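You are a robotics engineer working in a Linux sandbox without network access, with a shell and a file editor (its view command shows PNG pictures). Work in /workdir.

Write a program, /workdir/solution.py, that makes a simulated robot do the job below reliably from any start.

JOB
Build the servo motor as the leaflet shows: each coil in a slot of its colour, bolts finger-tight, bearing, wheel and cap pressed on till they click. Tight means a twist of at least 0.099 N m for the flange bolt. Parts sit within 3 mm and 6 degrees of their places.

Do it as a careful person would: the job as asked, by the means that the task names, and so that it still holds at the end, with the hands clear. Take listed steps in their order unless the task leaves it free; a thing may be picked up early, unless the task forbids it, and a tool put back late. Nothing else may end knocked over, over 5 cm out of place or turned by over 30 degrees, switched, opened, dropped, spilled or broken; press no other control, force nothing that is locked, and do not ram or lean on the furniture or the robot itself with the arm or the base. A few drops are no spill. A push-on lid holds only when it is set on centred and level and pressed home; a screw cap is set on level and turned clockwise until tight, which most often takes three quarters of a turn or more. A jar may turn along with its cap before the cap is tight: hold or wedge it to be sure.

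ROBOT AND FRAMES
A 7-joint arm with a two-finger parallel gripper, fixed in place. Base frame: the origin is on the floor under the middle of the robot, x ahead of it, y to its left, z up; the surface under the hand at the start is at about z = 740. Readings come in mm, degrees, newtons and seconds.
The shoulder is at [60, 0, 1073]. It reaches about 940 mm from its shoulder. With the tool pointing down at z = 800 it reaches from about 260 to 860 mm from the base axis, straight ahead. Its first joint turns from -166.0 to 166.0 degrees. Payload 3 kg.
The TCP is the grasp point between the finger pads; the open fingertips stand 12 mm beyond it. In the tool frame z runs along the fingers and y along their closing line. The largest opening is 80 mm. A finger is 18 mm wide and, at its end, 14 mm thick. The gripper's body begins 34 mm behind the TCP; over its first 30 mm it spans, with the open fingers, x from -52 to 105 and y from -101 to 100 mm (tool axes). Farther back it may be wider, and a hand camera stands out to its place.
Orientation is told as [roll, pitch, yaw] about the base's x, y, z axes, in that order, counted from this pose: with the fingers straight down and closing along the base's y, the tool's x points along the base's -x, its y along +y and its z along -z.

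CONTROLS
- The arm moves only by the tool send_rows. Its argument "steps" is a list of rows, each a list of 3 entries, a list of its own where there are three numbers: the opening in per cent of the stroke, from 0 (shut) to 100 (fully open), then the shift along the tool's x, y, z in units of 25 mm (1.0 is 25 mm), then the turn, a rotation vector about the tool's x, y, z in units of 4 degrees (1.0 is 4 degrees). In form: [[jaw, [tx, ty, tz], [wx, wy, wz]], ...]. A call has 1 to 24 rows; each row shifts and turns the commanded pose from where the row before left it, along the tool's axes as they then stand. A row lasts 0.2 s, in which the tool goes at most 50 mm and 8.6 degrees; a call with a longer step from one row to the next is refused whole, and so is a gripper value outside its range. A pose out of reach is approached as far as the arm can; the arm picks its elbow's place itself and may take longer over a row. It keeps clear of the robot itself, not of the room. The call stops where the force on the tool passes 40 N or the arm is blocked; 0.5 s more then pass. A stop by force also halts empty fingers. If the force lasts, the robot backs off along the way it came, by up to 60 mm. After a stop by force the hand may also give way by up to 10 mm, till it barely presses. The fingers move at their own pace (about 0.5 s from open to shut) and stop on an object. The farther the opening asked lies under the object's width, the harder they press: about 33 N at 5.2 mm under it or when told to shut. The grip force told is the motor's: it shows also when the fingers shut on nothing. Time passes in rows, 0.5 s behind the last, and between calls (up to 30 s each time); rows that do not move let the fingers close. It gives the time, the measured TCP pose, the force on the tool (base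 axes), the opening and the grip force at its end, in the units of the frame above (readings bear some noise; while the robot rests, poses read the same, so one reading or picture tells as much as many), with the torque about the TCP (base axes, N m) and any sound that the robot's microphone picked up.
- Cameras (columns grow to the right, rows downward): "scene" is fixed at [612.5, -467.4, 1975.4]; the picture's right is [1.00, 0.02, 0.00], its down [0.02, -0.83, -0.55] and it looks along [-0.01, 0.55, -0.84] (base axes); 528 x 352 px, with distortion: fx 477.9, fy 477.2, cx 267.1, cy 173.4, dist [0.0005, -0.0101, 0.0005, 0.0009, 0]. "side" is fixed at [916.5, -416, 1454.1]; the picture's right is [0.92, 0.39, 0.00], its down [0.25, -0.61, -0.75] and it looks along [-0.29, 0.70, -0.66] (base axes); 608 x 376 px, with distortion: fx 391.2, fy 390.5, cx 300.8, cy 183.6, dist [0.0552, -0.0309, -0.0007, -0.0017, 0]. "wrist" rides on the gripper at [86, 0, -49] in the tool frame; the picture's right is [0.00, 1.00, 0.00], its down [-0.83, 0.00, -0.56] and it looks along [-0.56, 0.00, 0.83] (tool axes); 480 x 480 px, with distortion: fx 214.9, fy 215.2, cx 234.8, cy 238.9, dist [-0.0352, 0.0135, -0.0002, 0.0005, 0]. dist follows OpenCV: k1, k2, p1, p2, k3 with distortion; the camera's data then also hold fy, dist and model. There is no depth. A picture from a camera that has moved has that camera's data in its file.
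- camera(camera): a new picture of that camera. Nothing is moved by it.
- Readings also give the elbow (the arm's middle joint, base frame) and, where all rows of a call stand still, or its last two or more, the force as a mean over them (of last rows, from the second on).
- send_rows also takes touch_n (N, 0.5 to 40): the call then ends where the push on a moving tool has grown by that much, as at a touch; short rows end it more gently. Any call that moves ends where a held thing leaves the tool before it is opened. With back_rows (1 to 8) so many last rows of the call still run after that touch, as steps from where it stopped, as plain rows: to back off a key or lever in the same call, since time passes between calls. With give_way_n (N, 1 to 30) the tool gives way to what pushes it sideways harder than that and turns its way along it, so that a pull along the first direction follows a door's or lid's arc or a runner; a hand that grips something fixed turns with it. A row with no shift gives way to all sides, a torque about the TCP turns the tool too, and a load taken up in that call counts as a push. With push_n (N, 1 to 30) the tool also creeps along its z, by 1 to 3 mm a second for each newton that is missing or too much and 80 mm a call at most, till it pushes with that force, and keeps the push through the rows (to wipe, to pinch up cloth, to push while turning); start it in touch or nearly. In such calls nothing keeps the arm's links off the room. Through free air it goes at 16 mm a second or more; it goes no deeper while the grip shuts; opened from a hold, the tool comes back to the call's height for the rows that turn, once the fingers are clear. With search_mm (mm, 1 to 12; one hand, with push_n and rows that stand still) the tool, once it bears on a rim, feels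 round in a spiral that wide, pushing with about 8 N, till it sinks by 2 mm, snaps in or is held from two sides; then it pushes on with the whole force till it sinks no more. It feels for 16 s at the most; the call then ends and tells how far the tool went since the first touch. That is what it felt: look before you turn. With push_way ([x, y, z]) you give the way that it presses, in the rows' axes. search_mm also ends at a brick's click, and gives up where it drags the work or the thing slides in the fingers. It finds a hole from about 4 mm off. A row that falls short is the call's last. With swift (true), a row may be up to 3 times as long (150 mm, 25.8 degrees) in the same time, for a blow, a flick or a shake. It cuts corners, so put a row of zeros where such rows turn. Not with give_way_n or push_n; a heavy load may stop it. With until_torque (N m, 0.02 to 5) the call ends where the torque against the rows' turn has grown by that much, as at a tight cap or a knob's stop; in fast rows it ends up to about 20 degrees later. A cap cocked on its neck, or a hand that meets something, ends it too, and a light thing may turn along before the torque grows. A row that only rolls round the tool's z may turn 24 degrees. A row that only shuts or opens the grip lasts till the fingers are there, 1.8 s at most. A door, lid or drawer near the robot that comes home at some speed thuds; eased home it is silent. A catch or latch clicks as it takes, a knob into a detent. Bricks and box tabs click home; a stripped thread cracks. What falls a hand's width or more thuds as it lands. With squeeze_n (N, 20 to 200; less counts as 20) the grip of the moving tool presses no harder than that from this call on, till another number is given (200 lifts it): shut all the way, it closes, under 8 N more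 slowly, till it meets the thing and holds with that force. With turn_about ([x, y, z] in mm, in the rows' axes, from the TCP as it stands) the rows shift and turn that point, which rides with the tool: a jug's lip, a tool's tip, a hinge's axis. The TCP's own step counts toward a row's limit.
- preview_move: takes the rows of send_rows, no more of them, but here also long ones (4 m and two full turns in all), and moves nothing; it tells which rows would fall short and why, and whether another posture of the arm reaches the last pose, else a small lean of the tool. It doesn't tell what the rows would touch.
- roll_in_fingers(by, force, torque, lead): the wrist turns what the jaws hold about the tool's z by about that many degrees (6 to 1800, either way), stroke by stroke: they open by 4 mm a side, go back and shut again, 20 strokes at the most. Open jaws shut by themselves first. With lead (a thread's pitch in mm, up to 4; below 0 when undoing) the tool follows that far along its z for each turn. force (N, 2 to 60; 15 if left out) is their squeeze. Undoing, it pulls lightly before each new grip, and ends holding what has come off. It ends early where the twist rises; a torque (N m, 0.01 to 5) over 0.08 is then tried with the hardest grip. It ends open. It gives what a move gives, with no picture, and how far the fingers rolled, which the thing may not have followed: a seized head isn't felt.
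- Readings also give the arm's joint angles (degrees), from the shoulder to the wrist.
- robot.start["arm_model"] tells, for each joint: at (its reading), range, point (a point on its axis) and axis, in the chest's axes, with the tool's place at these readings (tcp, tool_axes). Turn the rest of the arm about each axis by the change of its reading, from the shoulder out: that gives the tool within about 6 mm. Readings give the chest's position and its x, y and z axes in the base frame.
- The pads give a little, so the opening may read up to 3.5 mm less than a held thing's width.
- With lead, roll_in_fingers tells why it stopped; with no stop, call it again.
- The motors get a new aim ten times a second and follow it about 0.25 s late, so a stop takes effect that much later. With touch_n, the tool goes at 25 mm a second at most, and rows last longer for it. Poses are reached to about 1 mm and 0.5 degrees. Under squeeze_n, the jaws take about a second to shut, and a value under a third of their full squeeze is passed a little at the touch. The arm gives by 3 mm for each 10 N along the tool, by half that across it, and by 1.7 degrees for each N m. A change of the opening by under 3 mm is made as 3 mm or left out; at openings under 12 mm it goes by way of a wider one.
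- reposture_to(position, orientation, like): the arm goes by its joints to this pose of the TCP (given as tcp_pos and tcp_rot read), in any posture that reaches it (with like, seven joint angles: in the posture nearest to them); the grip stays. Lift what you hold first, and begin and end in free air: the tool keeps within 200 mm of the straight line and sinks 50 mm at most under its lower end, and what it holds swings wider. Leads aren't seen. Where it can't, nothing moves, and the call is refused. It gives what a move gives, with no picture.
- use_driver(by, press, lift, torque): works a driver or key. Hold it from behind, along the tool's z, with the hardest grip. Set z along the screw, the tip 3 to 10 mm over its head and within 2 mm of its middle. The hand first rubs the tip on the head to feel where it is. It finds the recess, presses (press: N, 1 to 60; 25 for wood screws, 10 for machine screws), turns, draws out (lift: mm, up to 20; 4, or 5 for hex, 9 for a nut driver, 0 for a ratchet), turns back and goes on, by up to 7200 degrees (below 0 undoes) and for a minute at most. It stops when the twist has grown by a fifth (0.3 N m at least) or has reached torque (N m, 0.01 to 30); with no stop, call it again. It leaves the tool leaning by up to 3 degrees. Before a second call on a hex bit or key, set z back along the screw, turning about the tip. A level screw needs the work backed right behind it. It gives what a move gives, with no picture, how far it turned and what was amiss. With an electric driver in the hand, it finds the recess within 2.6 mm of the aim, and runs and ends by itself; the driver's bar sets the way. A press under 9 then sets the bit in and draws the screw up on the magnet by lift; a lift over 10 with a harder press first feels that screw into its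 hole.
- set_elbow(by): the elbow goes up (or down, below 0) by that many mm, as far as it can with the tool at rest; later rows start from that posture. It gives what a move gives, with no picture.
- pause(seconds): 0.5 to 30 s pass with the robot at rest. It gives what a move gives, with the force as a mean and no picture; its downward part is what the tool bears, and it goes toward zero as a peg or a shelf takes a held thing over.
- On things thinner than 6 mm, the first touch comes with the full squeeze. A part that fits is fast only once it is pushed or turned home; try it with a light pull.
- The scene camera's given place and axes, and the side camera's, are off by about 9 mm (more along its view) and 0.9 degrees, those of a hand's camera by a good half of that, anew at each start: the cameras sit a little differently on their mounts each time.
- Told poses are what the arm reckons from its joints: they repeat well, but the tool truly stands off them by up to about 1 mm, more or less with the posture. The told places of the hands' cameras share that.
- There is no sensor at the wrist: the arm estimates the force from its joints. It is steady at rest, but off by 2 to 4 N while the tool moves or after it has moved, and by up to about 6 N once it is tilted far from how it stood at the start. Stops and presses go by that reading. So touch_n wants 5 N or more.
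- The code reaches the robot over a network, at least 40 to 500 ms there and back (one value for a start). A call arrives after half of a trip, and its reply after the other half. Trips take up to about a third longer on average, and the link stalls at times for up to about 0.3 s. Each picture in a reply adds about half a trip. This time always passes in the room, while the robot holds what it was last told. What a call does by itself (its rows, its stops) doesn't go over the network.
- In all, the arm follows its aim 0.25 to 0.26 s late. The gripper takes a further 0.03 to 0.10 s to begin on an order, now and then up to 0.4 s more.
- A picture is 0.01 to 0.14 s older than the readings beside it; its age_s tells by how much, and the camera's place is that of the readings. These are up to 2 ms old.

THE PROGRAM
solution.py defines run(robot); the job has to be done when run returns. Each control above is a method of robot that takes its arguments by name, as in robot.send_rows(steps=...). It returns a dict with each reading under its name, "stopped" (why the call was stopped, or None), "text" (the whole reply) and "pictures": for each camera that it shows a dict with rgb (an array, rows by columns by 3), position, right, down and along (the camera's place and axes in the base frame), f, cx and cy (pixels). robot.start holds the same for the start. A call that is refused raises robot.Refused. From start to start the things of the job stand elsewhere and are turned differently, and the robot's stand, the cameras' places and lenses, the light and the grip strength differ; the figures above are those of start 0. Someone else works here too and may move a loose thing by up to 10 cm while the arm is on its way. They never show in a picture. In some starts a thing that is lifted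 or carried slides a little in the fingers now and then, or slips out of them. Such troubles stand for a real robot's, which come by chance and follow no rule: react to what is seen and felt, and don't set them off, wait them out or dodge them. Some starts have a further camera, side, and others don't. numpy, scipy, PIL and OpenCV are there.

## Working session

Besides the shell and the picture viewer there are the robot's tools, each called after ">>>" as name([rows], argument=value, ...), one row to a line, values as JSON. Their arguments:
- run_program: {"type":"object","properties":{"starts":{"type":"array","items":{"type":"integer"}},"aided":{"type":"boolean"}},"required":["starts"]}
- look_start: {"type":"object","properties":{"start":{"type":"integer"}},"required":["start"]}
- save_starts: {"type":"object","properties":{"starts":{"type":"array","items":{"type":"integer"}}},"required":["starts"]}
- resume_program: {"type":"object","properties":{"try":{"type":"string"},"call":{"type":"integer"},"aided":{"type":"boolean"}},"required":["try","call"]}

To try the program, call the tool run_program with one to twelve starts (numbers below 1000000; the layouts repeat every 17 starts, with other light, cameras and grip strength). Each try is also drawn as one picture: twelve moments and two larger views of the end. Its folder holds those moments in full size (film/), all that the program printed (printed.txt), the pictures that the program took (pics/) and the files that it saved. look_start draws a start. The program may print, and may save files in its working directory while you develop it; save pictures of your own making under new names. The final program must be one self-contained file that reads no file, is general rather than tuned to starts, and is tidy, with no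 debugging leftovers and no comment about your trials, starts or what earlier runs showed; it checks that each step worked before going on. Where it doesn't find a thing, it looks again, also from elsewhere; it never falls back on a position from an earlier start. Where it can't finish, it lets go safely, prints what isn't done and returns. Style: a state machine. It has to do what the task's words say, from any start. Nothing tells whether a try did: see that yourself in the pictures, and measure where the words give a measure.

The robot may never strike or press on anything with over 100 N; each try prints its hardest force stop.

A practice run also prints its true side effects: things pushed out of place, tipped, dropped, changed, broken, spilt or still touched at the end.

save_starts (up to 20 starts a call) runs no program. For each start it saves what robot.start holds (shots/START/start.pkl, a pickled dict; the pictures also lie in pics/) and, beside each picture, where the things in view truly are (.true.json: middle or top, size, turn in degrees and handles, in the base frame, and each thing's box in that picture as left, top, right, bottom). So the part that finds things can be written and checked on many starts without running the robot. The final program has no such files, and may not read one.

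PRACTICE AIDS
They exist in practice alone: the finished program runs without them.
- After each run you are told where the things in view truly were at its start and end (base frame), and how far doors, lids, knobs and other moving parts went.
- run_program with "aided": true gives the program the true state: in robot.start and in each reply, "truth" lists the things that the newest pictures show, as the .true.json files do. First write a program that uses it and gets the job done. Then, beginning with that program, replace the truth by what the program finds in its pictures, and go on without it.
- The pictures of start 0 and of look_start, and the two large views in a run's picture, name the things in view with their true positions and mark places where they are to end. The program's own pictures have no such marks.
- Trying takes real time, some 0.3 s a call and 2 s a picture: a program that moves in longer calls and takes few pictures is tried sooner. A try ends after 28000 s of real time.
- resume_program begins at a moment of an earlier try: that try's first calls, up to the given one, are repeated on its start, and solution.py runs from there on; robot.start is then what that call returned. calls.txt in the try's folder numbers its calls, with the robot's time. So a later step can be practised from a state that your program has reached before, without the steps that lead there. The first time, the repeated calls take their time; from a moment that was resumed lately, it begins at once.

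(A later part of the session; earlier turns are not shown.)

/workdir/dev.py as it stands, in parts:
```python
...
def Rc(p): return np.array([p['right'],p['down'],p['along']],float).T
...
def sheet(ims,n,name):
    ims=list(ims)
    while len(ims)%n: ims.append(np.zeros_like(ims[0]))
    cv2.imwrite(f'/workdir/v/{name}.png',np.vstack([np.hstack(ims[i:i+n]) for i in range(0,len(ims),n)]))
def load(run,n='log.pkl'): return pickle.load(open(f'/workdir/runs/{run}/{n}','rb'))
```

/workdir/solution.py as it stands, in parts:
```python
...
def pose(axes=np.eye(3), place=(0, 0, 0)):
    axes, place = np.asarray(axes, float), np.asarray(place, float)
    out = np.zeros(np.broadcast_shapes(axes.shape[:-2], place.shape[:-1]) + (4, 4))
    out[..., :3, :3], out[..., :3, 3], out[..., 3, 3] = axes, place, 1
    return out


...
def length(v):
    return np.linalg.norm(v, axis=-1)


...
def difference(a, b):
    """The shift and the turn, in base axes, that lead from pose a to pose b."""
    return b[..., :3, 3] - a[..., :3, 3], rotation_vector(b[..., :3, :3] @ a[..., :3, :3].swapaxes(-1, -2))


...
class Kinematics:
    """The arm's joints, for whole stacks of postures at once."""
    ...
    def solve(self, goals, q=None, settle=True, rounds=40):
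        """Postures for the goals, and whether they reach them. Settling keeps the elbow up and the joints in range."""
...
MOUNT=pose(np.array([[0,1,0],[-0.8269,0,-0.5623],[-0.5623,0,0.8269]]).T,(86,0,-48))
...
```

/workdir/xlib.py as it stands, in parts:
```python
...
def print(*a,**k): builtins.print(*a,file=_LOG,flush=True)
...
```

>>> run_program(starts=[0,1,2,3,4,5,6,7,8,9,10,11], aided=true)

```text
start 0: the program ran to its end; ended at 35 s after 28 calls; force stops 0; side effects: none; picture: runs/009_start0/film.png
truly, at the start (base frame, mm): red coil middle [539.0, 412.0, 771.0], turned 109.0 degrees; yellow coil middle [359.0, 252.0, 771.0], turned -91.0 degrees; blue coil middle [252.0, 390.0, 771.0], turned 40.0 degrees; red coil middle [353.0, 674.0, 771.0], turned 42.0 degrees; yellow coil middle [536.0, 447.0, 772.0], turned -45.0 degrees; blue coil middle [392.0, 505.0, 774.0], turned 51.0 degrees; red coil middle [223.0, 598.0, 771.0], turned 149.0 degrees; yellow coil middle [527.0, 227.0, 771.0], turned 136.0 degrees; blue coil middle [489.0, 594.0, 771.0], turned -49.0 degrees; servo rotor middle [873.0, 292.0, 810.0], turned -6.0 degrees; busbar ring middle [714.0, 410.0, 747.0], turned 64.0 degrees; rear housing middle [946.0, 93.0, 766.0], turned 6.0 degrees; sealed bearing middle [777.0, 123.0, 745.0], turned -57.0 degrees; flange bolt middle [177.0, 467.0, 746.0], turned -151.0 degrees; flange bolt middle [613.0, 160.0, 746.0], turned -30.0 degrees; flange bolt middle [450.0, 319.0, 746.0], turned 20.0 degrees
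truly, at the end (base frame, mm): red coil middle [539.0, 412.0, 771.0], turned 109.0 degrees; yellow coil middle [359.0, 252.0, 771.0], turned -91.0 degrees; blue coil middle [252.0, 390.0, 771.0], turned 40.0 degrees; red coil middle [353.0, 674.0, 771.0], turned 42.0 degrees; yellow coil middle [536.0, 447.0, 772.0], turned -45.0 degrees; blue coil middle [392.0, 505.0, 774.0], turned 51.0 degrees; red coil middle [223.0, 598.0, 771.0], turned 149.0 degrees; yellow coil middle [527.0, 227.0, 771.0], turned 136.0 degrees; blue coil middle [489.0, 594.0, 771.0], turned -49.0 degrees; servo rotor middle [873.0, 292.0, 810.0], turned -6.0 degrees; busbar ring middle [714.0, 410.0, 747.0], turned 64.0 degrees; rear housing middle [946.0, 93.0, 766.0], turned 6.0 degrees; sealed bearing middle [777.0, 123.0, 745.0], turned -57.0 degrees; flange bolt middle [177.0, 467.0, 746.0], turned -151.0 degrees; flange bolt middle [613.0, 160.0, 746.0], turned -30.0 degrees; flange bolt middle [450.0, 319.0, 746.0], turned 20.0 degrees
-10.0 85.0
motor [552. 292. 810.]

start 1: the program ran to its end; ended at 46 s after 28 calls; force stops 0; side effects: none; picture: runs/009_start1/film.png
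truly, at the start (base frame, mm): red coil middle [528.0, 610.0, 771.0], turned 80.0 degrees; yellow coil middle [273.0, 355.0, 771.0], turned 123.0 degrees; blue coil middle [304.0, 450.0, 774.0], turned 113.0 degrees; red coil middle [404.0, 655.0, 771.0], turned 60.0 degrees; yellow coil middle [310.0, 321.0, 771.0], turned 110.0 degrees; blue coil middle [151.0, 472.0, 771.0], turned 28.0 degrees; red coil middle [351.0, 781.0, 771.0], turned 118.0 degrees; yellow coil middle [544.0, 553.0, 771.0], turned 117.0 degrees; blue coil middle [155.0, 681.0, 771.0], turned -53.0 degrees; servo rotor middle [771.0, 376.0, 810.0], turned -88.0 degrees; busbar ring middle [762.0, 170.0, 747.0], turned -89.0 degrees; rear housing middle [879.0, 299.0, 766.0], turned 34.0 degrees; sealed bearing middle [626.0, 250.0, 745.0], turned -70.0 degrees; flange bolt middle [548.0, 96.0, 746.0], turned -132.0 degrees; flange bolt middle [614.0, 536.0, 746.0], turned 137.0 degrees; flange bolt middle [649.0, 364.0, 746.0], turned -32.0 degrees
truly, at the end (base frame, mm): red coil middle [528.0, 610.0, 771.0], turned 80.0 degrees; yellow coil middle [273.0, 355.0, 771.0], turned 123.0 degrees; blue coil middle [304.0, 450.0, 774.0], turned 113.0 degrees; red coil middle [404.0, 655.0, 771.0], turned 60.0 degrees; yellow coil middle [310.0, 321.0, 771.0], turned 110.0 degrees; blue coil middle [151.0, 472.0, 771.0], turned 28.0 degrees; red coil middle [351.0, 781.0, 771.0], turned 118.0 degrees; yellow coil middle [544.0, 553.0, 771.0], turned 117.0 degrees; blue coil middle [155.0, 681.0, 771.0], turned -53.0 degrees; servo rotor middle [771.0, 376.0, 810.0], turned -88.0 degrees; busbar ring middle [762.0, 170.0, 747.0], turned -89.0 degrees; rear housing middle [879.0, 299.0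, 766.0], turned 34.0 degrees; sealed bearing middle [626.0, 250.0, 745.0], turned -70.0 degrees; flange bolt middle [548.0, 96.0, 746.0], turned -132.0 degrees; flange bolt middle [614.0, 536.0, 746.0], turned 137.0 degrees; flange bolt middle [649.0, 364.0, 746.0], turned -32.0 degrees
0.0 95.0
motor [496. 364. 810.]

start 2: the program ran to its end; ended at 45 s after 34 calls; force stops 0; side effects: none; picture: runs/009_start2/film.png
truly, at the start (base frame, mm): red coil middle [504.0, 600.0, 771.0], turned 173.0 degrees; yellow coil middle [267.0, 306.0, 771.0], turned 122.0 degrees; blue coil middle [129.0, 650.0, 771.0], turned -26.0 degrees; red coil middle [183.0, 483.0, 774.0], turned 156.0 degrees; yellow coil middle [351.0, 631.0, 751.0], turned -58.0 degrees; blue coil middle [387.0, 249.0, 774.0], turned 42.0 degrees; red coil middle [448.0, 543.0, 771.0], turned -82.0 degrees; yellow coil middle [116.0, 427.0, 771.0], turned 63.0 degrees; blue coil middle [518.0, 520.0, 771.0], turned 30.0 degrees; servo rotor middle [597.0, 366.0, 810.0], turned -36.0 degrees; busbar ring middle [512.0, 238.0, 747.0], turned -128.0 degrees; rear housing middle [848.0, 166.0, 766.0], turned 54.0 degrees; sealed bearing middle [704.0, 356.0, 745.0], turned -133.0 degrees; flange bolt middle [444.0, 125.0, 746.0], turned -167.0 degrees; flange bolt middle [412.0, 189.0, 746.0], turned 122.0 degrees; flange bolt middle [223.0, 363.0, 746.0], turned -109.0 degrees
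truly, at the end (base frame, mm): red coil middle [504.0, 600.0, 771.0], turned 173.0 degrees; yellow coil middle [267.0, 306.0, 771.0], turned 122.0 degrees; blue coil middle [129.0, 650.0, 771.0], turned -26.0 degrees; red coil middle [183.0, 483.0, 774.0], turned 156.0 degrees; yellow coil middle [351.0, 631.0, 751.0], turned -58.0 degrees; blue coil middle [387.0, 249.0, 774.0], turned 42.0 degrees; red coil middle [448.0, 543.0, 771.0], turned -82.0 degrees; yellow coil middle [116.0, 427.0, 771.0], turned 63.0 degrees; blue coil middle [518.0, 520.0, 771.0], turned 30.0 degrees; servo rotor middle [597.0, 366.0, 810.0], turned -36.0 degrees; busbar ring middle [512.0, 238.0, 747.0], turned -128.0 degrees; rear housing middle [848.0, 166.0, 766.0], turned 54.0 degrees; sealed bearing middle [704.0, 356.0, 745.0], turned -133.0 degrees; flange bolt middle [444.0, 125.0, 746.0], turned -167.0 degrees; flange bolt middle [412.0, 189.0, 746.0], turned 122.0 degrees; flange bolt middle [223.0, 363.0, 746.0], turned -109.0 degrees
-10.0 105.0
motor [448. 380. 810.]

start 3: the program ran to its end; ended at 58 s after 34 calls; force stops 0; side effects: none; picture: runs/009_start3/film.png
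truly, at the start (base frame, mm): red coil middle [510.0, 562.0, 771.0], turned -93.0 degrees; yellow coil middle [215.0, 667.0, 774.0], turned 121.0 degrees; blue coil middle [84.0, 488.0, 771.0], turned -74.0 degrees; red coil middle [316.0, 716.0, 771.0], turned 72.0 degrees; yellow coil middle [95.0, 589.0, 774.0], turned -27.0 degrees; blue coil middle [271.0, 502.0, 771.0], turned -20.0 degrees; red coil middle [460.0, 619.0, 771.0], turned -131.0 degrees; yellow coil middle [-62.0, 647.0, 771.0], turned -44.0 degrees; blue coil middle [17.0, 569.0, 771.0], turned -158.0 degrees; servo rotor middle [667.0, 413.0, 810.0], turned -106.0 degrees; busbar ring middle [576.0, 228.0, 747.0], turned -19.0 degrees; rear housing middle [801.0, 243.0, 766.0], turned -26.0 degrees; sealed bearing middle [371.0, 190.0, 745.0], turned 82.0 degrees; flange bolt middle [313.0, 339.0, 749.0], turned 100.0 degrees; flange bolt middle [319.0, 232.0, 746.0], turned -135.0 degrees; flange bolt middle [368.0, 631.0, 746.0], turned -15.0 degrees
truly, at the end (base frame, mm): red coil middle [510.0, 562.0, 771.0], turned -93.0 degrees; yellow coil middle [215.0, 667.0, 774.0], turned 121.0 degrees; blue coil middle [84.0, 488.0, 771.0], turned -74.0 degrees; red coil middle [316.0, 716.0, 771.0], turned 72.0 degrees; yellow coil middle [95.0, 589.0, 774.0], turned -27.0 degrees; blue coil middle [271.0, 502.0, 771.0], turned -20.0 degrees; red coil middle [460.0, 619.0, 771.0], turned -131.0 degrees; yellow coil middle [-62.0, 647.0, 771.0], turned -44.0 degrees; blue coil middle [17.0, 569.0, 771.0], turned -158.0 degrees; servo rotor middle [667.0, 413.0, 810.0], turned -106.0 degrees; busbar ring middle [576.0, 228.0, 747.0], turned -19.0 degrees; rear housing middle [801.0,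 243.0, 766.0], turned -26.0 degrees; sealed bearing middle [371.0, 190.0, 745.0], turned 82.0 degrees; flange bolt middle [313.0, 339.0, 749.0], turned 100.0 degrees; flange bolt middle [319.0, 232.0, 746.0], turned -135.0 degrees; flange bolt middle [368.0, 631.0, 746.0], turned -15.0 degrees
-10.0 105.0
motor [360. 428. 810.]

start 4: the program ran to its end; ended at 35 s after 30 calls; force stops 0; side effects: none; picture: runs/009_start4/film.png
truly, at the start (base frame, mm): red coil middle [674.0, -38.0, 771.0], turned 131.0 degrees; yellow coil middle [770.0, -77.0, 771.0], turned -10.0 degrees; blue coil middle [465.0, 241.0, 771.0], turned 121.0 degrees; red coil middle [586.0, 179.0, 774.0], turned 88.0 degrees; yellow coil middle [635.0, 134.0, 774.0], turned 32.0 degrees; blue coil middle [819.0, -42.0, 771.0], turned -87.0 degrees; red coil middle [582.0, -41.0, 771.0], turned 21.0 degrees; yellow coil middle [788.0, 153.0, 771.0], turned 176.0 degrees; blue coil middle [610.0, 79.0, 774.0], turned 163.0 degrees; servo rotor middle [821.0, -438.0, 765.0], turned -140.0 degrees; busbar ring middle [709.0, -513.0, 747.0], turned -6.0 degrees; rear housing middle [548.0, -608.0, 766.0], turned -127.0 degrees; sealed bearing middle [462.0, -301.0, 745.0], turned 78.0 degrees; flange bolt middle [810.0, -144.0, 746.0], turned -52.0 degrees; flange bolt middle [762.0, -207.0, 746.0], turned -56.0 degrees; flange bolt middle [507.0, -98.0, 748.0], turned 125.0 degrees
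truly, at the end (base frame, mm): red coil middle [674.0, -38.0, 771.0], turned 131.0 degrees; yellow coil middle [770.0, -77.0, 771.0], turned -10.0 degrees; blue coil middle [465.0, 241.0, 771.0], turned 121.0 degrees; red coil middle [586.0, 179.0, 774.0], turned 88.0 degrees; yellow coil middle [635.0, 134.0, 774.0], turned 32.0 degrees; blue coil middle [819.0, -42.0, 771.0], turned -87.0 degrees; red coil middle [582.0, -41.0, 771.0], turned 21.0 degrees; yellow coil middle [788.0, 153.0, 771.0], turned 176.0 degrees; blue coil middle [610.0, 79.0, 774.0], turned 163.0 degrees; servo rotor middle [821.0, -438.0, 765.0], turned -140.0 degrees; busbar ring middle [709.0, -513.0, 747.0], turned -6.0 degrees; rear housing middle [548.0, -608.0, 766.0], turned -127.0 degrees; sealed bearing middle [462.0, -301.0, 745.0], turned 78.0 degrees; flange bolt middle [810.0, -144.0, 746.0], turned -52.0 degrees; flange bolt middle [762.0, -207.0, 746.0], turned -56.0 degrees; flange bolt middle [507.0, -98.0, 748.0], turned 125.0 degrees
-60.0 45.0
motor [ 600. -132.  810.]

start 5: the program ran to its end; ended at 34 s after 28 calls; force stops 0; side effects: none; picture: runs/009_start5/film.png
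truly, at the start (base frame, mm): red coil middle [529.0, -24.0, 774.0], turned -90.0 degrees; yellow coil middle [461.0, 156.0, 771.0], turned -89.0 degrees; blue coil middle [813.0, 92.0, 771.0], turned 179.0 degrees; red coil middle [659.0, 218.0, 771.0], turned 68.0 degrees; yellow coil middle [810.0, -87.0, 771.0], turned 79.0 degrees; blue coil middle [540.0, -227.0, 771.0], turned 82.0 degrees; red coil middle [437.0, -13.0, 771.0], turned 179.0 degrees; yellow coil middle [590.0, 145.0, 774.0], turned 178.0 degrees; blue coil middle [662.0, -77.0, 771.0], turned -90.0 degrees; servo rotor middle [798.0, -203.0, 810.0], turned 101.0 degrees; busbar ring middle [836.0, -330.0, 747.0], turned -131.0 degrees; rear housing middle [623.0, -520.0, 766.0], turned -46.0 degrees; sealed bearing middle [468.0, -371.0, 745.0], turned 36.0 degrees; flange bolt middle [560.0, -75.0, 746.0], turned 111.0 degrees; flange bolt middle [498.0, -445.0, 746.0], turned 180.0 degrees; flange bolt middle [485.0, -59.0, 746.0], turned 53.0 degrees
truly, at the end (base frame, mm): red coil middle [529.0, -24.0, 774.0], turned -90.0 degrees; yellow coil middle [461.0, 156.0, 771.0], turned -89.0 degrees; blue coil middle [813.0, 92.0, 771.0], turned 179.0 degrees; red coil middle [659.0, 218.0, 771.0], turned 68.0 degrees; yellow coil middle [810.0, -87.0, 771.0], turned 79.0 degrees; blue coil middle [540.0, -227.0, 771.0], turned 82.0 degrees; red coil middle [437.0, -13.0, 771.0], turned 179.0 degrees; yellow coil middle [590.0, 145.0, 774.0], turned 178.0 degrees; blue coil middle [662.0, -77.0, 771.0], turned -90.0 degrees; servo rotor middle [798.0, -203.0, 810.0], turned 101.0 degrees; busbar ring middle [836.0, -330.0, 747.0], turned -131.0 degrees; rear housing middle [623.0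, -520.0, 766.0], turned -46.0 degrees; sealed bearing middle [468.0, -371.0, 745.0], turned 36.0 degrees; flange bolt middle [560.0, -75.0, 746.0], turned 111.0 degrees; flange bolt middle [498.0, -445.0, 746.0], turned 180.0 degrees; flange bolt middle [485.0, -59.0, 746.0], turned 53.0 degrees
-55.0 40.0
motor [ 608. -180.  810.]

start 6: the program ran to its end; ended at 48 s after 34 calls; force stops 0; side effects: none; picture: runs/009_start6/film.png
truly, at the start (base frame, mm): red coil middle [120.0, 571.0, 774.0], turned -105.0 degrees; yellow coil middle [191.0, 417.0, 765.0], turned -154.0 degrees; blue coil middle [113.0, 459.0, 771.0], turned -13.0 degrees; red coil middle [-97.0, 673.0, 771.0], turned -177.0 degrees; yellow coil middle [-11.0, 783.0, 771.0], turned -172.0 degrees; blue coil middle [236.0, 757.0, 771.0], turned 169.0 degrees; red coil middle [101.0, 838.0, 771.0], turned 1.0 degrees; yellow coil middle [185.0, 736.0, 751.0], turned 145.0 degrees; blue coil middle [294.0, 614.0, 771.0], turned 82.0 degrees; servo rotor middle [517.0, 179.0, 810.0], turned 170.0 degrees; busbar ring middle [413.0, 361.0, 747.0], turned 12.0 degrees; rear housing middle [687.0, 297.0, 766.0], turned -66.0 degrees; sealed bearing middle [417.0, 220.0, 745.0], turned -41.0 degrees; flange bolt middle [333.0, 270.0, 746.0], turned -119.0 degrees; flange bolt middle [3.0, 510.0, 746.0], turned -162.0 degrees; flange bolt middle [486.0, 497.0, 746.0], turned -121.0 degrees
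truly, at the end (base frame, mm): red coil middle [120.0, 571.0, 774.0], turned -105.0 degrees; yellow coil middle [191.0, 417.0, 765.0], turned -154.0 degrees; blue coil middle [113.0, 459.0, 771.0], turned -13.0 degrees; red coil middle [-97.0, 673.0, 771.0], turned -177.0 degrees; yellow coil middle [-11.0, 783.0, 771.0], turned -172.0 degrees; blue coil middle [236.0, 757.0, 771.0], turned 169.0 degrees; red coil middle [101.0, 838.0, 771.0], turned 1.0 degrees; yellow coil middle [185.0, 736.0, 751.0], turned 145.0 degrees; blue coil middle [294.0, 614.0, 771.0], turned 82.0 degrees; servo rotor middle [517.0, 179.0, 810.0], turned 170.0 degrees; busbar ring middle [413.0, 361.0, 747.0], turned 12.0 degrees; rear housing middle [687.0, 297.0, 766.0], turned -66.0 degrees; sealed bearing middle [417.0, 220.0, 745.0], turned -41.0 degrees; flange bolt middle [333.0, 270.0, 746.0], turned -119.0 degrees; flange bolt middle [3.0, 510.0, 746.0], turned -162.0 degrees; flange bolt middle [486.0, 497.0, 746.0], turned -121.0 degrees
-10.0 110.0
motor [296. 428. 810.]

start 7: the program ran to its end; ended at 46 s after 28 calls; force stops 0; side effects: none; picture: runs/009_start7/film.png
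truly, at the start (base frame, mm): red coil middle [171.0, 804.0, 771.0], turned -144.0 degrees; yellow coil middle [427.0, 602.0, 771.0], turned -164.0 degrees; blue coil middle [310.0, 455.0, 771.0], turned 73.0 degrees; red coil middle [366.0, 523.0, 771.0], turned -104.0 degrees; yellow coil middle [154.0, 477.0, 771.0], turned -71.0 degrees; blue coil middle [46.0, 667.0, 771.0], turned 113.0 degrees; red coil middle [245.0, 686.0, 774.0], turned -56.0 degrees; yellow coil middle [292.0, 578.0, 774.0], turned 15.0 degrees; blue coil middle [391.0, 685.0, 771.0], turned 108.0 degrees; servo rotor middle [426.0, 344.0, 810.0], turned -20.0 degrees; busbar ring middle [552.0, 239.0, 747.0], turned -92.0 degrees; rear housing middle [805.0, 221.0, 766.0], turned 174.0 degrees; sealed bearing middle [653.0, 96.0, 745.0], turned 137.0 degrees; flange bolt middle [235.0, 378.0, 746.0], turned -115.0 degrees; flange bolt middle [575.0, 386.0, 746.0], turned -3.0 degrees; flange bolt middle [687.0, 287.0, 746.0], turned -26.0 degrees
truly, at the end (base frame, mm): red coil middle [171.0, 804.0, 771.0], turned -144.0 degrees; yellow coil middle [427.0, 602.0, 771.0], turned -164.0 degrees; blue coil middle [310.0, 455.0, 771.0], turned 73.0 degrees; red coil middle [366.0, 523.0, 771.0], turned -104.0 degrees; yellow coil middle [154.0, 477.0, 771.0], turned -71.0 degrees; blue coil middle [46.0, 667.0, 771.0], turned 113.0 degrees; red coil middle [245.0, 686.0, 774.0], turned -56.0 degrees; yellow coil middle [292.0, 578.0, 774.0], turned 15.0 degrees; blue coil middle [391.0, 685.0, 771.0], turned 108.0 degrees; servo rotor middle [426.0, 344.0, 810.0], turned -20.0 degrees; busbar ring middle [552.0, 239.0, 747.0], turned -92.0 degrees; rear housing middle [805.0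, 221.0, 766.0], turned 174.0 degrees; sealed bearing middle [653.0, 96.0, 745.0], turned 137.0 degrees; flange bolt middle [235.0, 378.0, 746.0], turned -115.0 degrees; flange bolt middle [575.0, 386.0, 746.0], turned -3.0 degrees; flange bolt middle [687.0, 287.0, 746.0], turned -26.0 degrees
0.0 95.0
motor [400. 420. 810.]

start 8: the program ran to its end; ended at 43 s after 34 calls; force stops 0; side effects: none; picture: runs/009_start8/film.png
truly, at the start (base frame, mm): red coil middle [224.0, 423.0, 774.0], turned -164.0 degrees; yellow coil middle [46.0, 532.0, 771.0], turned 105.0 degrees; blue coil middle [481.0, 482.0, 771.0], turned -24.0 degrees; red coil middle [401.0, 431.0, 771.0], turned 26.0 degrees; yellow coil middle [311.0, 346.0, 771.0], turned -131.0 degrees; blue coil middle [156.0, 448.0, 774.0], turned 116.0 degrees; red coil middle [283.0, 538.0, 774.0], turned -127.0 degrees; yellow coil middle [171.0, 545.0, 774.0], turned -121.0 degrees; blue coil middle [583.0, 345.0, 771.0], turned 2.0 degrees; servo rotor middle [664.0, 329.0, 810.0], turned -81.0 degrees; busbar ring middle [646.0, -35.0, 747.0], turned -42.0 degrees; rear housing middle [751.0, 128.0, 766.0], turned 76.0 degrees; sealed bearing middle [556.0, 67.0, 745.0], turned -165.0 degrees; flange bolt middle [181.0, 270.0, 746.0], turned -73.0 degrees; flange bolt middle [403.0, 210.0, 746.0], turned 12.0 degrees; flange bolt middle [461.0, 20.0, 746.0], turned -123.0 degrees
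truly, at the end (base frame, mm): red coil middle [224.0, 423.0, 774.0], turned -164.0 degrees; yellow coil middle [46.0, 532.0, 771.0], turned 105.0 degrees; blue coil middle [481.0, 482.0, 771.0], turned -24.0 degrees; red coil middle [401.0, 431.0, 771.0], turned 26.0 degrees; yellow coil middle [311.0, 346.0, 771.0], turned -131.0 degrees; blue coil middle [156.0, 448.0, 774.0], turned 116.0 degrees; red coil middle [283.0, 538.0, 774.0], turned -127.0 degrees; yellow coil middle [171.0, 545.0, 774.0], turned -121.0 degrees; blue coil middle [583.0, 345.0, 771.0], turned 2.0 degrees; servo rotor middle [664.0, 329.0, 810.0], turned -81.0 degrees; busbar ring middle [646.0, -35.0, 747.0], turned -42.0 degrees; rear housing middle [751.0, 128.0, 766.0], turned 76.0 degrees; sealed bearing middle [556.0, 67.0, 745.0], turned -165.0 degrees; flange bolt middle [181.0, 270.0, 746.0], turned -73.0 degrees; flange bolt middle [403.0, 210.0, 746.0], turned 12.0 degrees; flange bolt middle [461.0, 20.0, 746.0], turned -123.0 degrees
-20.0 95.0
motor [424. 292. 810.]

start 9: the program ran to its end; ended at 40 s after 28 calls; force stops 0; side effects: none; picture: runs/009_start9/film.png
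truly, at the start (base frame, mm): red coil middle [446.0, 605.0, 771.0], turned 70.0 degrees; yellow coil middle [67.0, 658.0, 771.0], turned -37.0 degrees; blue coil middle [76.0, 584.0, 771.0], turned 22.0 degrees; red coil middle [544.0, 559.0, 771.0], turned 77.0 degrees; yellow coil middle [332.0, 629.0, 774.0], turned 26.0 degrees; blue coil middle [261.0, 513.0, 774.0], turned -42.0 degrees; red coil middle [286.0, 792.0, 771.0], turned 83.0 degrees; yellow coil middle [252.0, 710.0, 774.0], turned -62.0 degrees; blue coil middle [117.0, 529.0, 771.0], turned -61.0 degrees; servo rotor middle [572.0, 109.0, 810.0], turned -142.0 degrees; busbar ring middle [505.0, 317.0, 747.0], turned 85.0 degrees; rear housing middle [749.0, 246.0, 766.0], turned -54.0 degrees; sealed bearing middle [668.0, 130.0, 745.0], turned 26.0 degrees; flange bolt middle [328.0, 298.0, 746.0], turned -170.0 degrees; flange bolt middle [512.0, 647.0, 746.0], turned 75.0 degrees; flange bolt middle [345.0, 409.0, 746.0], turned -73.0 degrees
truly, at the end (base frame, mm): red coil middle [446.0, 605.0, 771.0], turned 70.0 degrees; yellow coil middle [67.0, 658.0, 771.0], turned -37.0 degrees; blue coil middle [76.0, 584.0, 771.0], turned 22.0 degrees; red coil middle [544.0, 559.0, 771.0], turned 77.0 degrees; yellow coil middle [332.0, 629.0, 774.0], turned 26.0 degrees; blue coil middle [261.0, 513.0, 774.0], turned -42.0 degrees; red coil middle [286.0, 792.0, 771.0], turned 83.0 degrees; yellow coil middle [252.0, 710.0, 774.0], turned -62.0 degrees; blue coil middle [117.0, 529.0, 771.0], turned -61.0 degrees; servo rotor middle [572.0, 109.0, 810.0], turned -142.0 degrees; busbar ring middle [505.0, 317.0, 747.0], turned 85.0 degrees; rear housing middle [749.0, 246.0, 766.0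], turned -54.0 degrees; sealed bearing middle [668.0, 130.0, 745.0], turned 26.0 degrees; flange bolt middle [328.0, 298.0, 746.0], turned -170.0 degrees; flange bolt middle [512.0, 647.0, 746.0], turned 75.0 degrees; flange bolt middle [345.0, 409.0, 746.0], turned -73.0 degrees
5.0 100.0
motor [424. 428. 810.]

start 10: the program ran to its end; ended at 39 s after 30 calls; force stops 0; side effects: none; picture: runs/009_start10/film.png
truly, at the start (base frame, mm): red coil middle [40.0, 513.0, 771.0], turned -98.0 degrees; yellow coil middle [328.0, 406.0, 771.0], turned -160.0 degrees; blue coil middle [138.0, 437.0, 771.0], turned 13.0 degrees; red coil middle [68.0, 653.0, 771.0], turned 178.0 degrees; yellow coil middle [413.0, 511.0, 771.0], turned -139.0 degrees; blue coil middle [235.0, 338.0, 771.0], turned -5.0 degrees; red coil middle [446.0, 613.0, 771.0], turned -13.0 degrees; yellow coil middle [235.0, 625.0, 774.0], turned -2.0 degrees; blue coil middle [262.0, 559.0, 774.0], turned -66.0 degrees; servo rotor middle [507.0, 568.0, 810.0], turned 55.0 degrees; busbar ring middle [564.0, 238.0, 747.0], turned 167.0 degrees; rear housing middle [800.0, 317.0, 766.0], turned -123.0 degrees; sealed bearing middle [424.0, 92.0, 745.0], turned 115.0 degrees; flange bolt middle [383.0, 195.0, 746.0], turned -115.0 degrees; flange bolt middle [356.0, 316.0, 746.0], turned -3.0 degrees; flange bolt middle [564.0, 440.0, 746.0], turned 76.0 degrees
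truly, at the end (base frame, mm): red coil middle [40.0, 513.0, 771.0], turned -98.0 degrees; yellow coil middle [328.0, 406.0, 771.0], turned -160.0 degrees; blue coil middle [138.0, 437.0, 771.0], turned 13.0 degrees; red coil middle [68.0, 653.0, 771.0], turned 178.0 degrees; yellow coil middle [413.0, 511.0, 771.0], turned -139.0 degrees; blue coil middle [235.0, 338.0, 771.0], turned -5.0 degrees; red coil middle [446.0, 613.0, 771.0], turned -13.0 degrees; yellow coil middle [235.0, 625.0, 774.0], turned -2.0 degrees; blue coil middle [262.0, 559.0, 774.0], turned -66.0 degrees; servo rotor middle [507.0, 568.0, 810.0], turned 55.0 degrees; busbar ring middle [564.0, 238.0, 747.0], turned 167.0 degrees; rear housing middle [800.0, 317.0, 766.0], turned -123.0 degrees; sealed bearing middle [424.0, 92.0, 745.0], turned 115.0 degrees; flange bolt middle [383.0, 195.0, 746.0], turned -115.0 degrees; flange bolt middle [356.0, 316.0, 746.0], turned -3.0 degrees; flange bolt middle [564.0, 440.0, 746.0], turned 76.0 degrees
-5.0 100.0
motor [432. 372. 810.]

start 11: the program ran to its end; ended at 36 s after 28 calls; force stops 0; side effects: none; picture: runs/009_start11/film.png
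truly, at the start (base frame, mm): red coil middle [409.0, 453.0, 771.0], turned 128.0 degrees; yellow coil middle [138.0, 541.0, 771.0], turned -96.0 degrees; blue coil middle [526.0, 556.0, 771.0], turned 125.0 degrees; red coil middle [468.0, 639.0, 771.0], turned 92.0 degrees; yellow coil middle [163.0, 478.0, 771.0], turned 20.0 degrees; blue coil middle [245.0, 403.0, 771.0], turned -70.0 degrees; red coil middle [201.0, 552.0, 774.0], turned 103.0 degrees; yellow coil middle [310.0, 734.0, 771.0], turned 71.0 degrees; blue coil middle [677.0, 489.0, 771.0], turned -26.0 degrees; servo rotor middle [676.0, 392.0, 810.0], turned 58.0 degrees; busbar ring middle [591.0, 243.0, 747.0], turned 153.0 degrees; rear housing middle [789.0, 230.0, 766.0], turned -53.0 degrees; sealed bearing middle [774.0, 85.0, 745.0], turned 100.0 degrees; flange bolt middle [370.0, 404.0, 746.0], turned -29.0 degrees; flange bolt middle [321.0, 354.0, 746.0], turned -155.0 degrees; flange bolt middle [383.0, 302.0, 748.0], turned -66.0 degrees
truly, at the end (base frame, mm): red coil middle [409.0, 453.0, 771.0], turned 128.0 degrees; yellow coil middle [138.0, 541.0, 771.0], turned -96.0 degrees; blue coil middle [526.0, 556.0, 771.0], turned 125.0 degrees; red coil middle [468.0, 639.0, 771.0], turned 92.0 degrees; yellow coil middle [163.0, 478.0, 771.0], turned 20.0 degrees; blue coil middle [245.0, 403.0, 771.0], turned -70.0 degrees; red coil middle [201.0, 552.0, 774.0], turned 103.0 degrees; yellow coil middle [310.0, 734.0, 771.0], turned 71.0 degrees; blue coil middle [677.0, 489.0, 771.0], turned -26.0 degrees; servo rotor middle [676.0, 392.0, 810.0], turned 58.0 degrees; busbar ring middle [591.0, 243.0, 747.0], turned 153.0 degrees; rear housing middle [789.0, 230.0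, 766.0], turned -53.0 degrees; sealed bearing middle [774.0, 85.0, 745.0], turned 100.0 degrees; flange bolt middle [370.0, 404.0, 746.0], turned -29.0 degrees; flange bolt middle [321.0, 354.0, 746.0], turned -155.0 degrees; flange bolt middle [383.0, 302.0, 748.0], turned -66.0 degrees
-10.0 85.0
motor [480. 356. 810.]
```

```bash
cd /workdir
cat > /tmp/t.py <<'E'
import sys,time,pickle; sys.path.insert(0,'/workdir')
from solution import *
np.set_printoptions(suppress=True,linewidth=200)
for s in (1,3,6):
    L=pickle.load(open(f'/workdir/runs/009_start{s}/log.pkl','rb'));K=Kinematics(L['start'])
    for t in L['trace'][8:]:
        q=t['q0'][None]
        for P in t['poses']: q,ok=K.solve(P[None],q,settle=False)
        m,w=difference(t['poses'][-1],t['pose'])
        print(s,t['want'].round().astype(int),(t['q']-t['want']).round().astype(int),(t['q']-q[0]).round().astype(int),length(m).round(1),length(w).round(1),'short' in t['text'])
E
python3 /tmp/t.py
```

```text
1 [  85   18    0  129    0   -1 -180] [-3  0  2  0 -8  0  6] [0 0 0 0 0 0 0] 1.0 0.3 False
1 [  40   17    0  116    0   45 -180] [ 12   0 -12   0   5   0  -3] [ 1  0 -1  0  0  0  0] 2.3 0.1 False
1 [  37   14    0  120   -3   46 -111] [ 22   1 -23   0   8   1  -6] [0 0 0 0 0 0 0] 1.3 0.3 False
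1 [ 38   9   0 127  -2  46 -41] [ 28   1 -28   0   7   0  -5] [-3  0  3  0 -1  0  1] 0.4 0.2 False
1 [ 42   8   0 127   1  46  31] [ 34   2 -35   0   7   1  -5] [ 2  0 -2  0  0  0  0] 0.7 0.2 False
1 [ 44  13  -1 121   3  46 101] [ 39   4 -40  -1  15   2 -10] [0 0 0 0 0 1 0] 1.0 0.3 False
3 [  47   18    0  129    0   -1 -180] [-1  0  0  0 -3  0  3] [ 1  0 -1  0  0  0  0] 1.0 0.1 False
3 [  64   18    0  129    0   -1 -180] [-2  0  1  0 -7  0  6] [ 1  0 -1  0  0  0  0] 1.2 0.3 False
3 [  80   18    0  129    0   -1 -180] [-5  0  4  0 -9  0  8] [-1  0  1  0  1  0 -1] 1.8 0.3 False
3 [  97   18    0  129    0   -1 -180] [ -5   0   3   0 -12   0  10] [ 1  0 -1  0  1  0 -1] 1.1 0.3 False
3 [  55   10    0  126    0   42 -180] [ 8  0 -8  0  2  0 -2] [0 0 0 0 0 0 0] 1.2 0.2 False
3 [  52    7    0  129   -3   43 -111] [ 13   0 -13   0   3   0  -2] [-3  0  3  0  0  0  0] 1.6 0.3 False
3 [ 53   2   0 136  -2  44 -41] [ 13   0 -13   0   1   0  -1] [-3  0  3  0  0  0  0] 0.6 0.2 False
3 [ 57   2   0 136   1  44  31] [ 10   0 -10   0   0   0   0] [-2  0  2  0  0  0  0] 0.1 0.2 False
3 [ 59   6  -1 130   3  43 101] [ 9  0 -9  0  2  0 -1] [-2  0  2  0  0  0  0] 1.0 0.2 False
6 [  50   18    0  129    0   -1 -180] [ 0  0  0  0 -2  0  2] [ 0  0  0  0 -1  0  1] 1.0 0.4 False
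6 [  67   18    0  129    0   -1 -180] [-3  0  2  0 -4  0  4] [ 0  0  0  0  1  0 -1] 1.3 0.1 False
6 [  84   18    0  129    0   -1 -180] [ -4   0   2   0 -10   0   8] [ 0  0  0  0 -1  0  1] 1.3 0.3 False
6 [ 101   18    0  129    0   -1 -180] [ -7   0   5   0 -14   0  11] [-1  0  1  0  0  0  0] 0.8 0.2 False
6 [  61    5    0  133    0   40 -180] [ 3  0 -3  0  1  0 -1] [-4  0  4  0  0  0  0] 0.6 0.3 False
6 [  58    2    0  136   -3   41 -111] [ 5  0 -5  0  1  0 -1] [-2  0  2  0  0  0  0] 0.5 0.3 False
6 [ 59  -3   0 142  -2  43 -41] [ 2  0 -2  0  0  0  0] [-2  0  2  0  0  0  0] 0.6 0.2 False
6 [ 63  -4   0 143   2  43  31] [-4  0  4  0  0  0  0] [-2  0  2  0  0  0  0] 0.5 0.2 False
6 [ 65   1   0 137   3  41 102] [-7  0  7  0  0  0  0] [-1  0  1  0  0  0  0] 0.9 0.1 False
```

```bash
cd /workdir && cat > /tmp/t.py <<'E'
import sys,time,pickle; sys.path.insert(0,'/workdir')
from solution import *
from dev import sheet,Rc
np.set_printoptions(suppress=True,linewidth=200)
L=pickle.load(open(f'/workdir/runs/009_start6/log.pkl','rb'))
for v in L['views'][::2]:
    m,w=difference(v['tool']@MOUNT,pose(Rc(v),v['position']));print(v['tag'],m.round(1),w.round(2))
V=L['views']
sheet([V[i]['rgb'][::-1,::-1,::-1] for i in (1,2,7,9,12,14)],3,'a')
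E
python3 /tmp/t.py
```

```text
inner [-0.8 -0.5  0.1] [-0.05  0.22 -0.13]
inner [-0.4 -0.1  0.4] [-0.2  -0.06  0.14]
inner [-0.6 -0.5  0.4] [-0.25  0.03  0.1 ]
outer [-0.8 -0.3 -0.1] [0.03 0.11 0.14]
outer [-0.5 -1.3 -0.5] [-0.06  0.12 -0.05]
outer [-0.5 -1.1 -0.1] [-0.01  0.14  0.06]
motor [-0.4 -0.4  0.3] [-0.08  0.14 -0.02]
motor [-0.1 -0.7 -0.1] [-0.13  0.11  0.2 ]
motor [-0.3 -0.7 -0.1] [-0.05  0.09  0.05]
```

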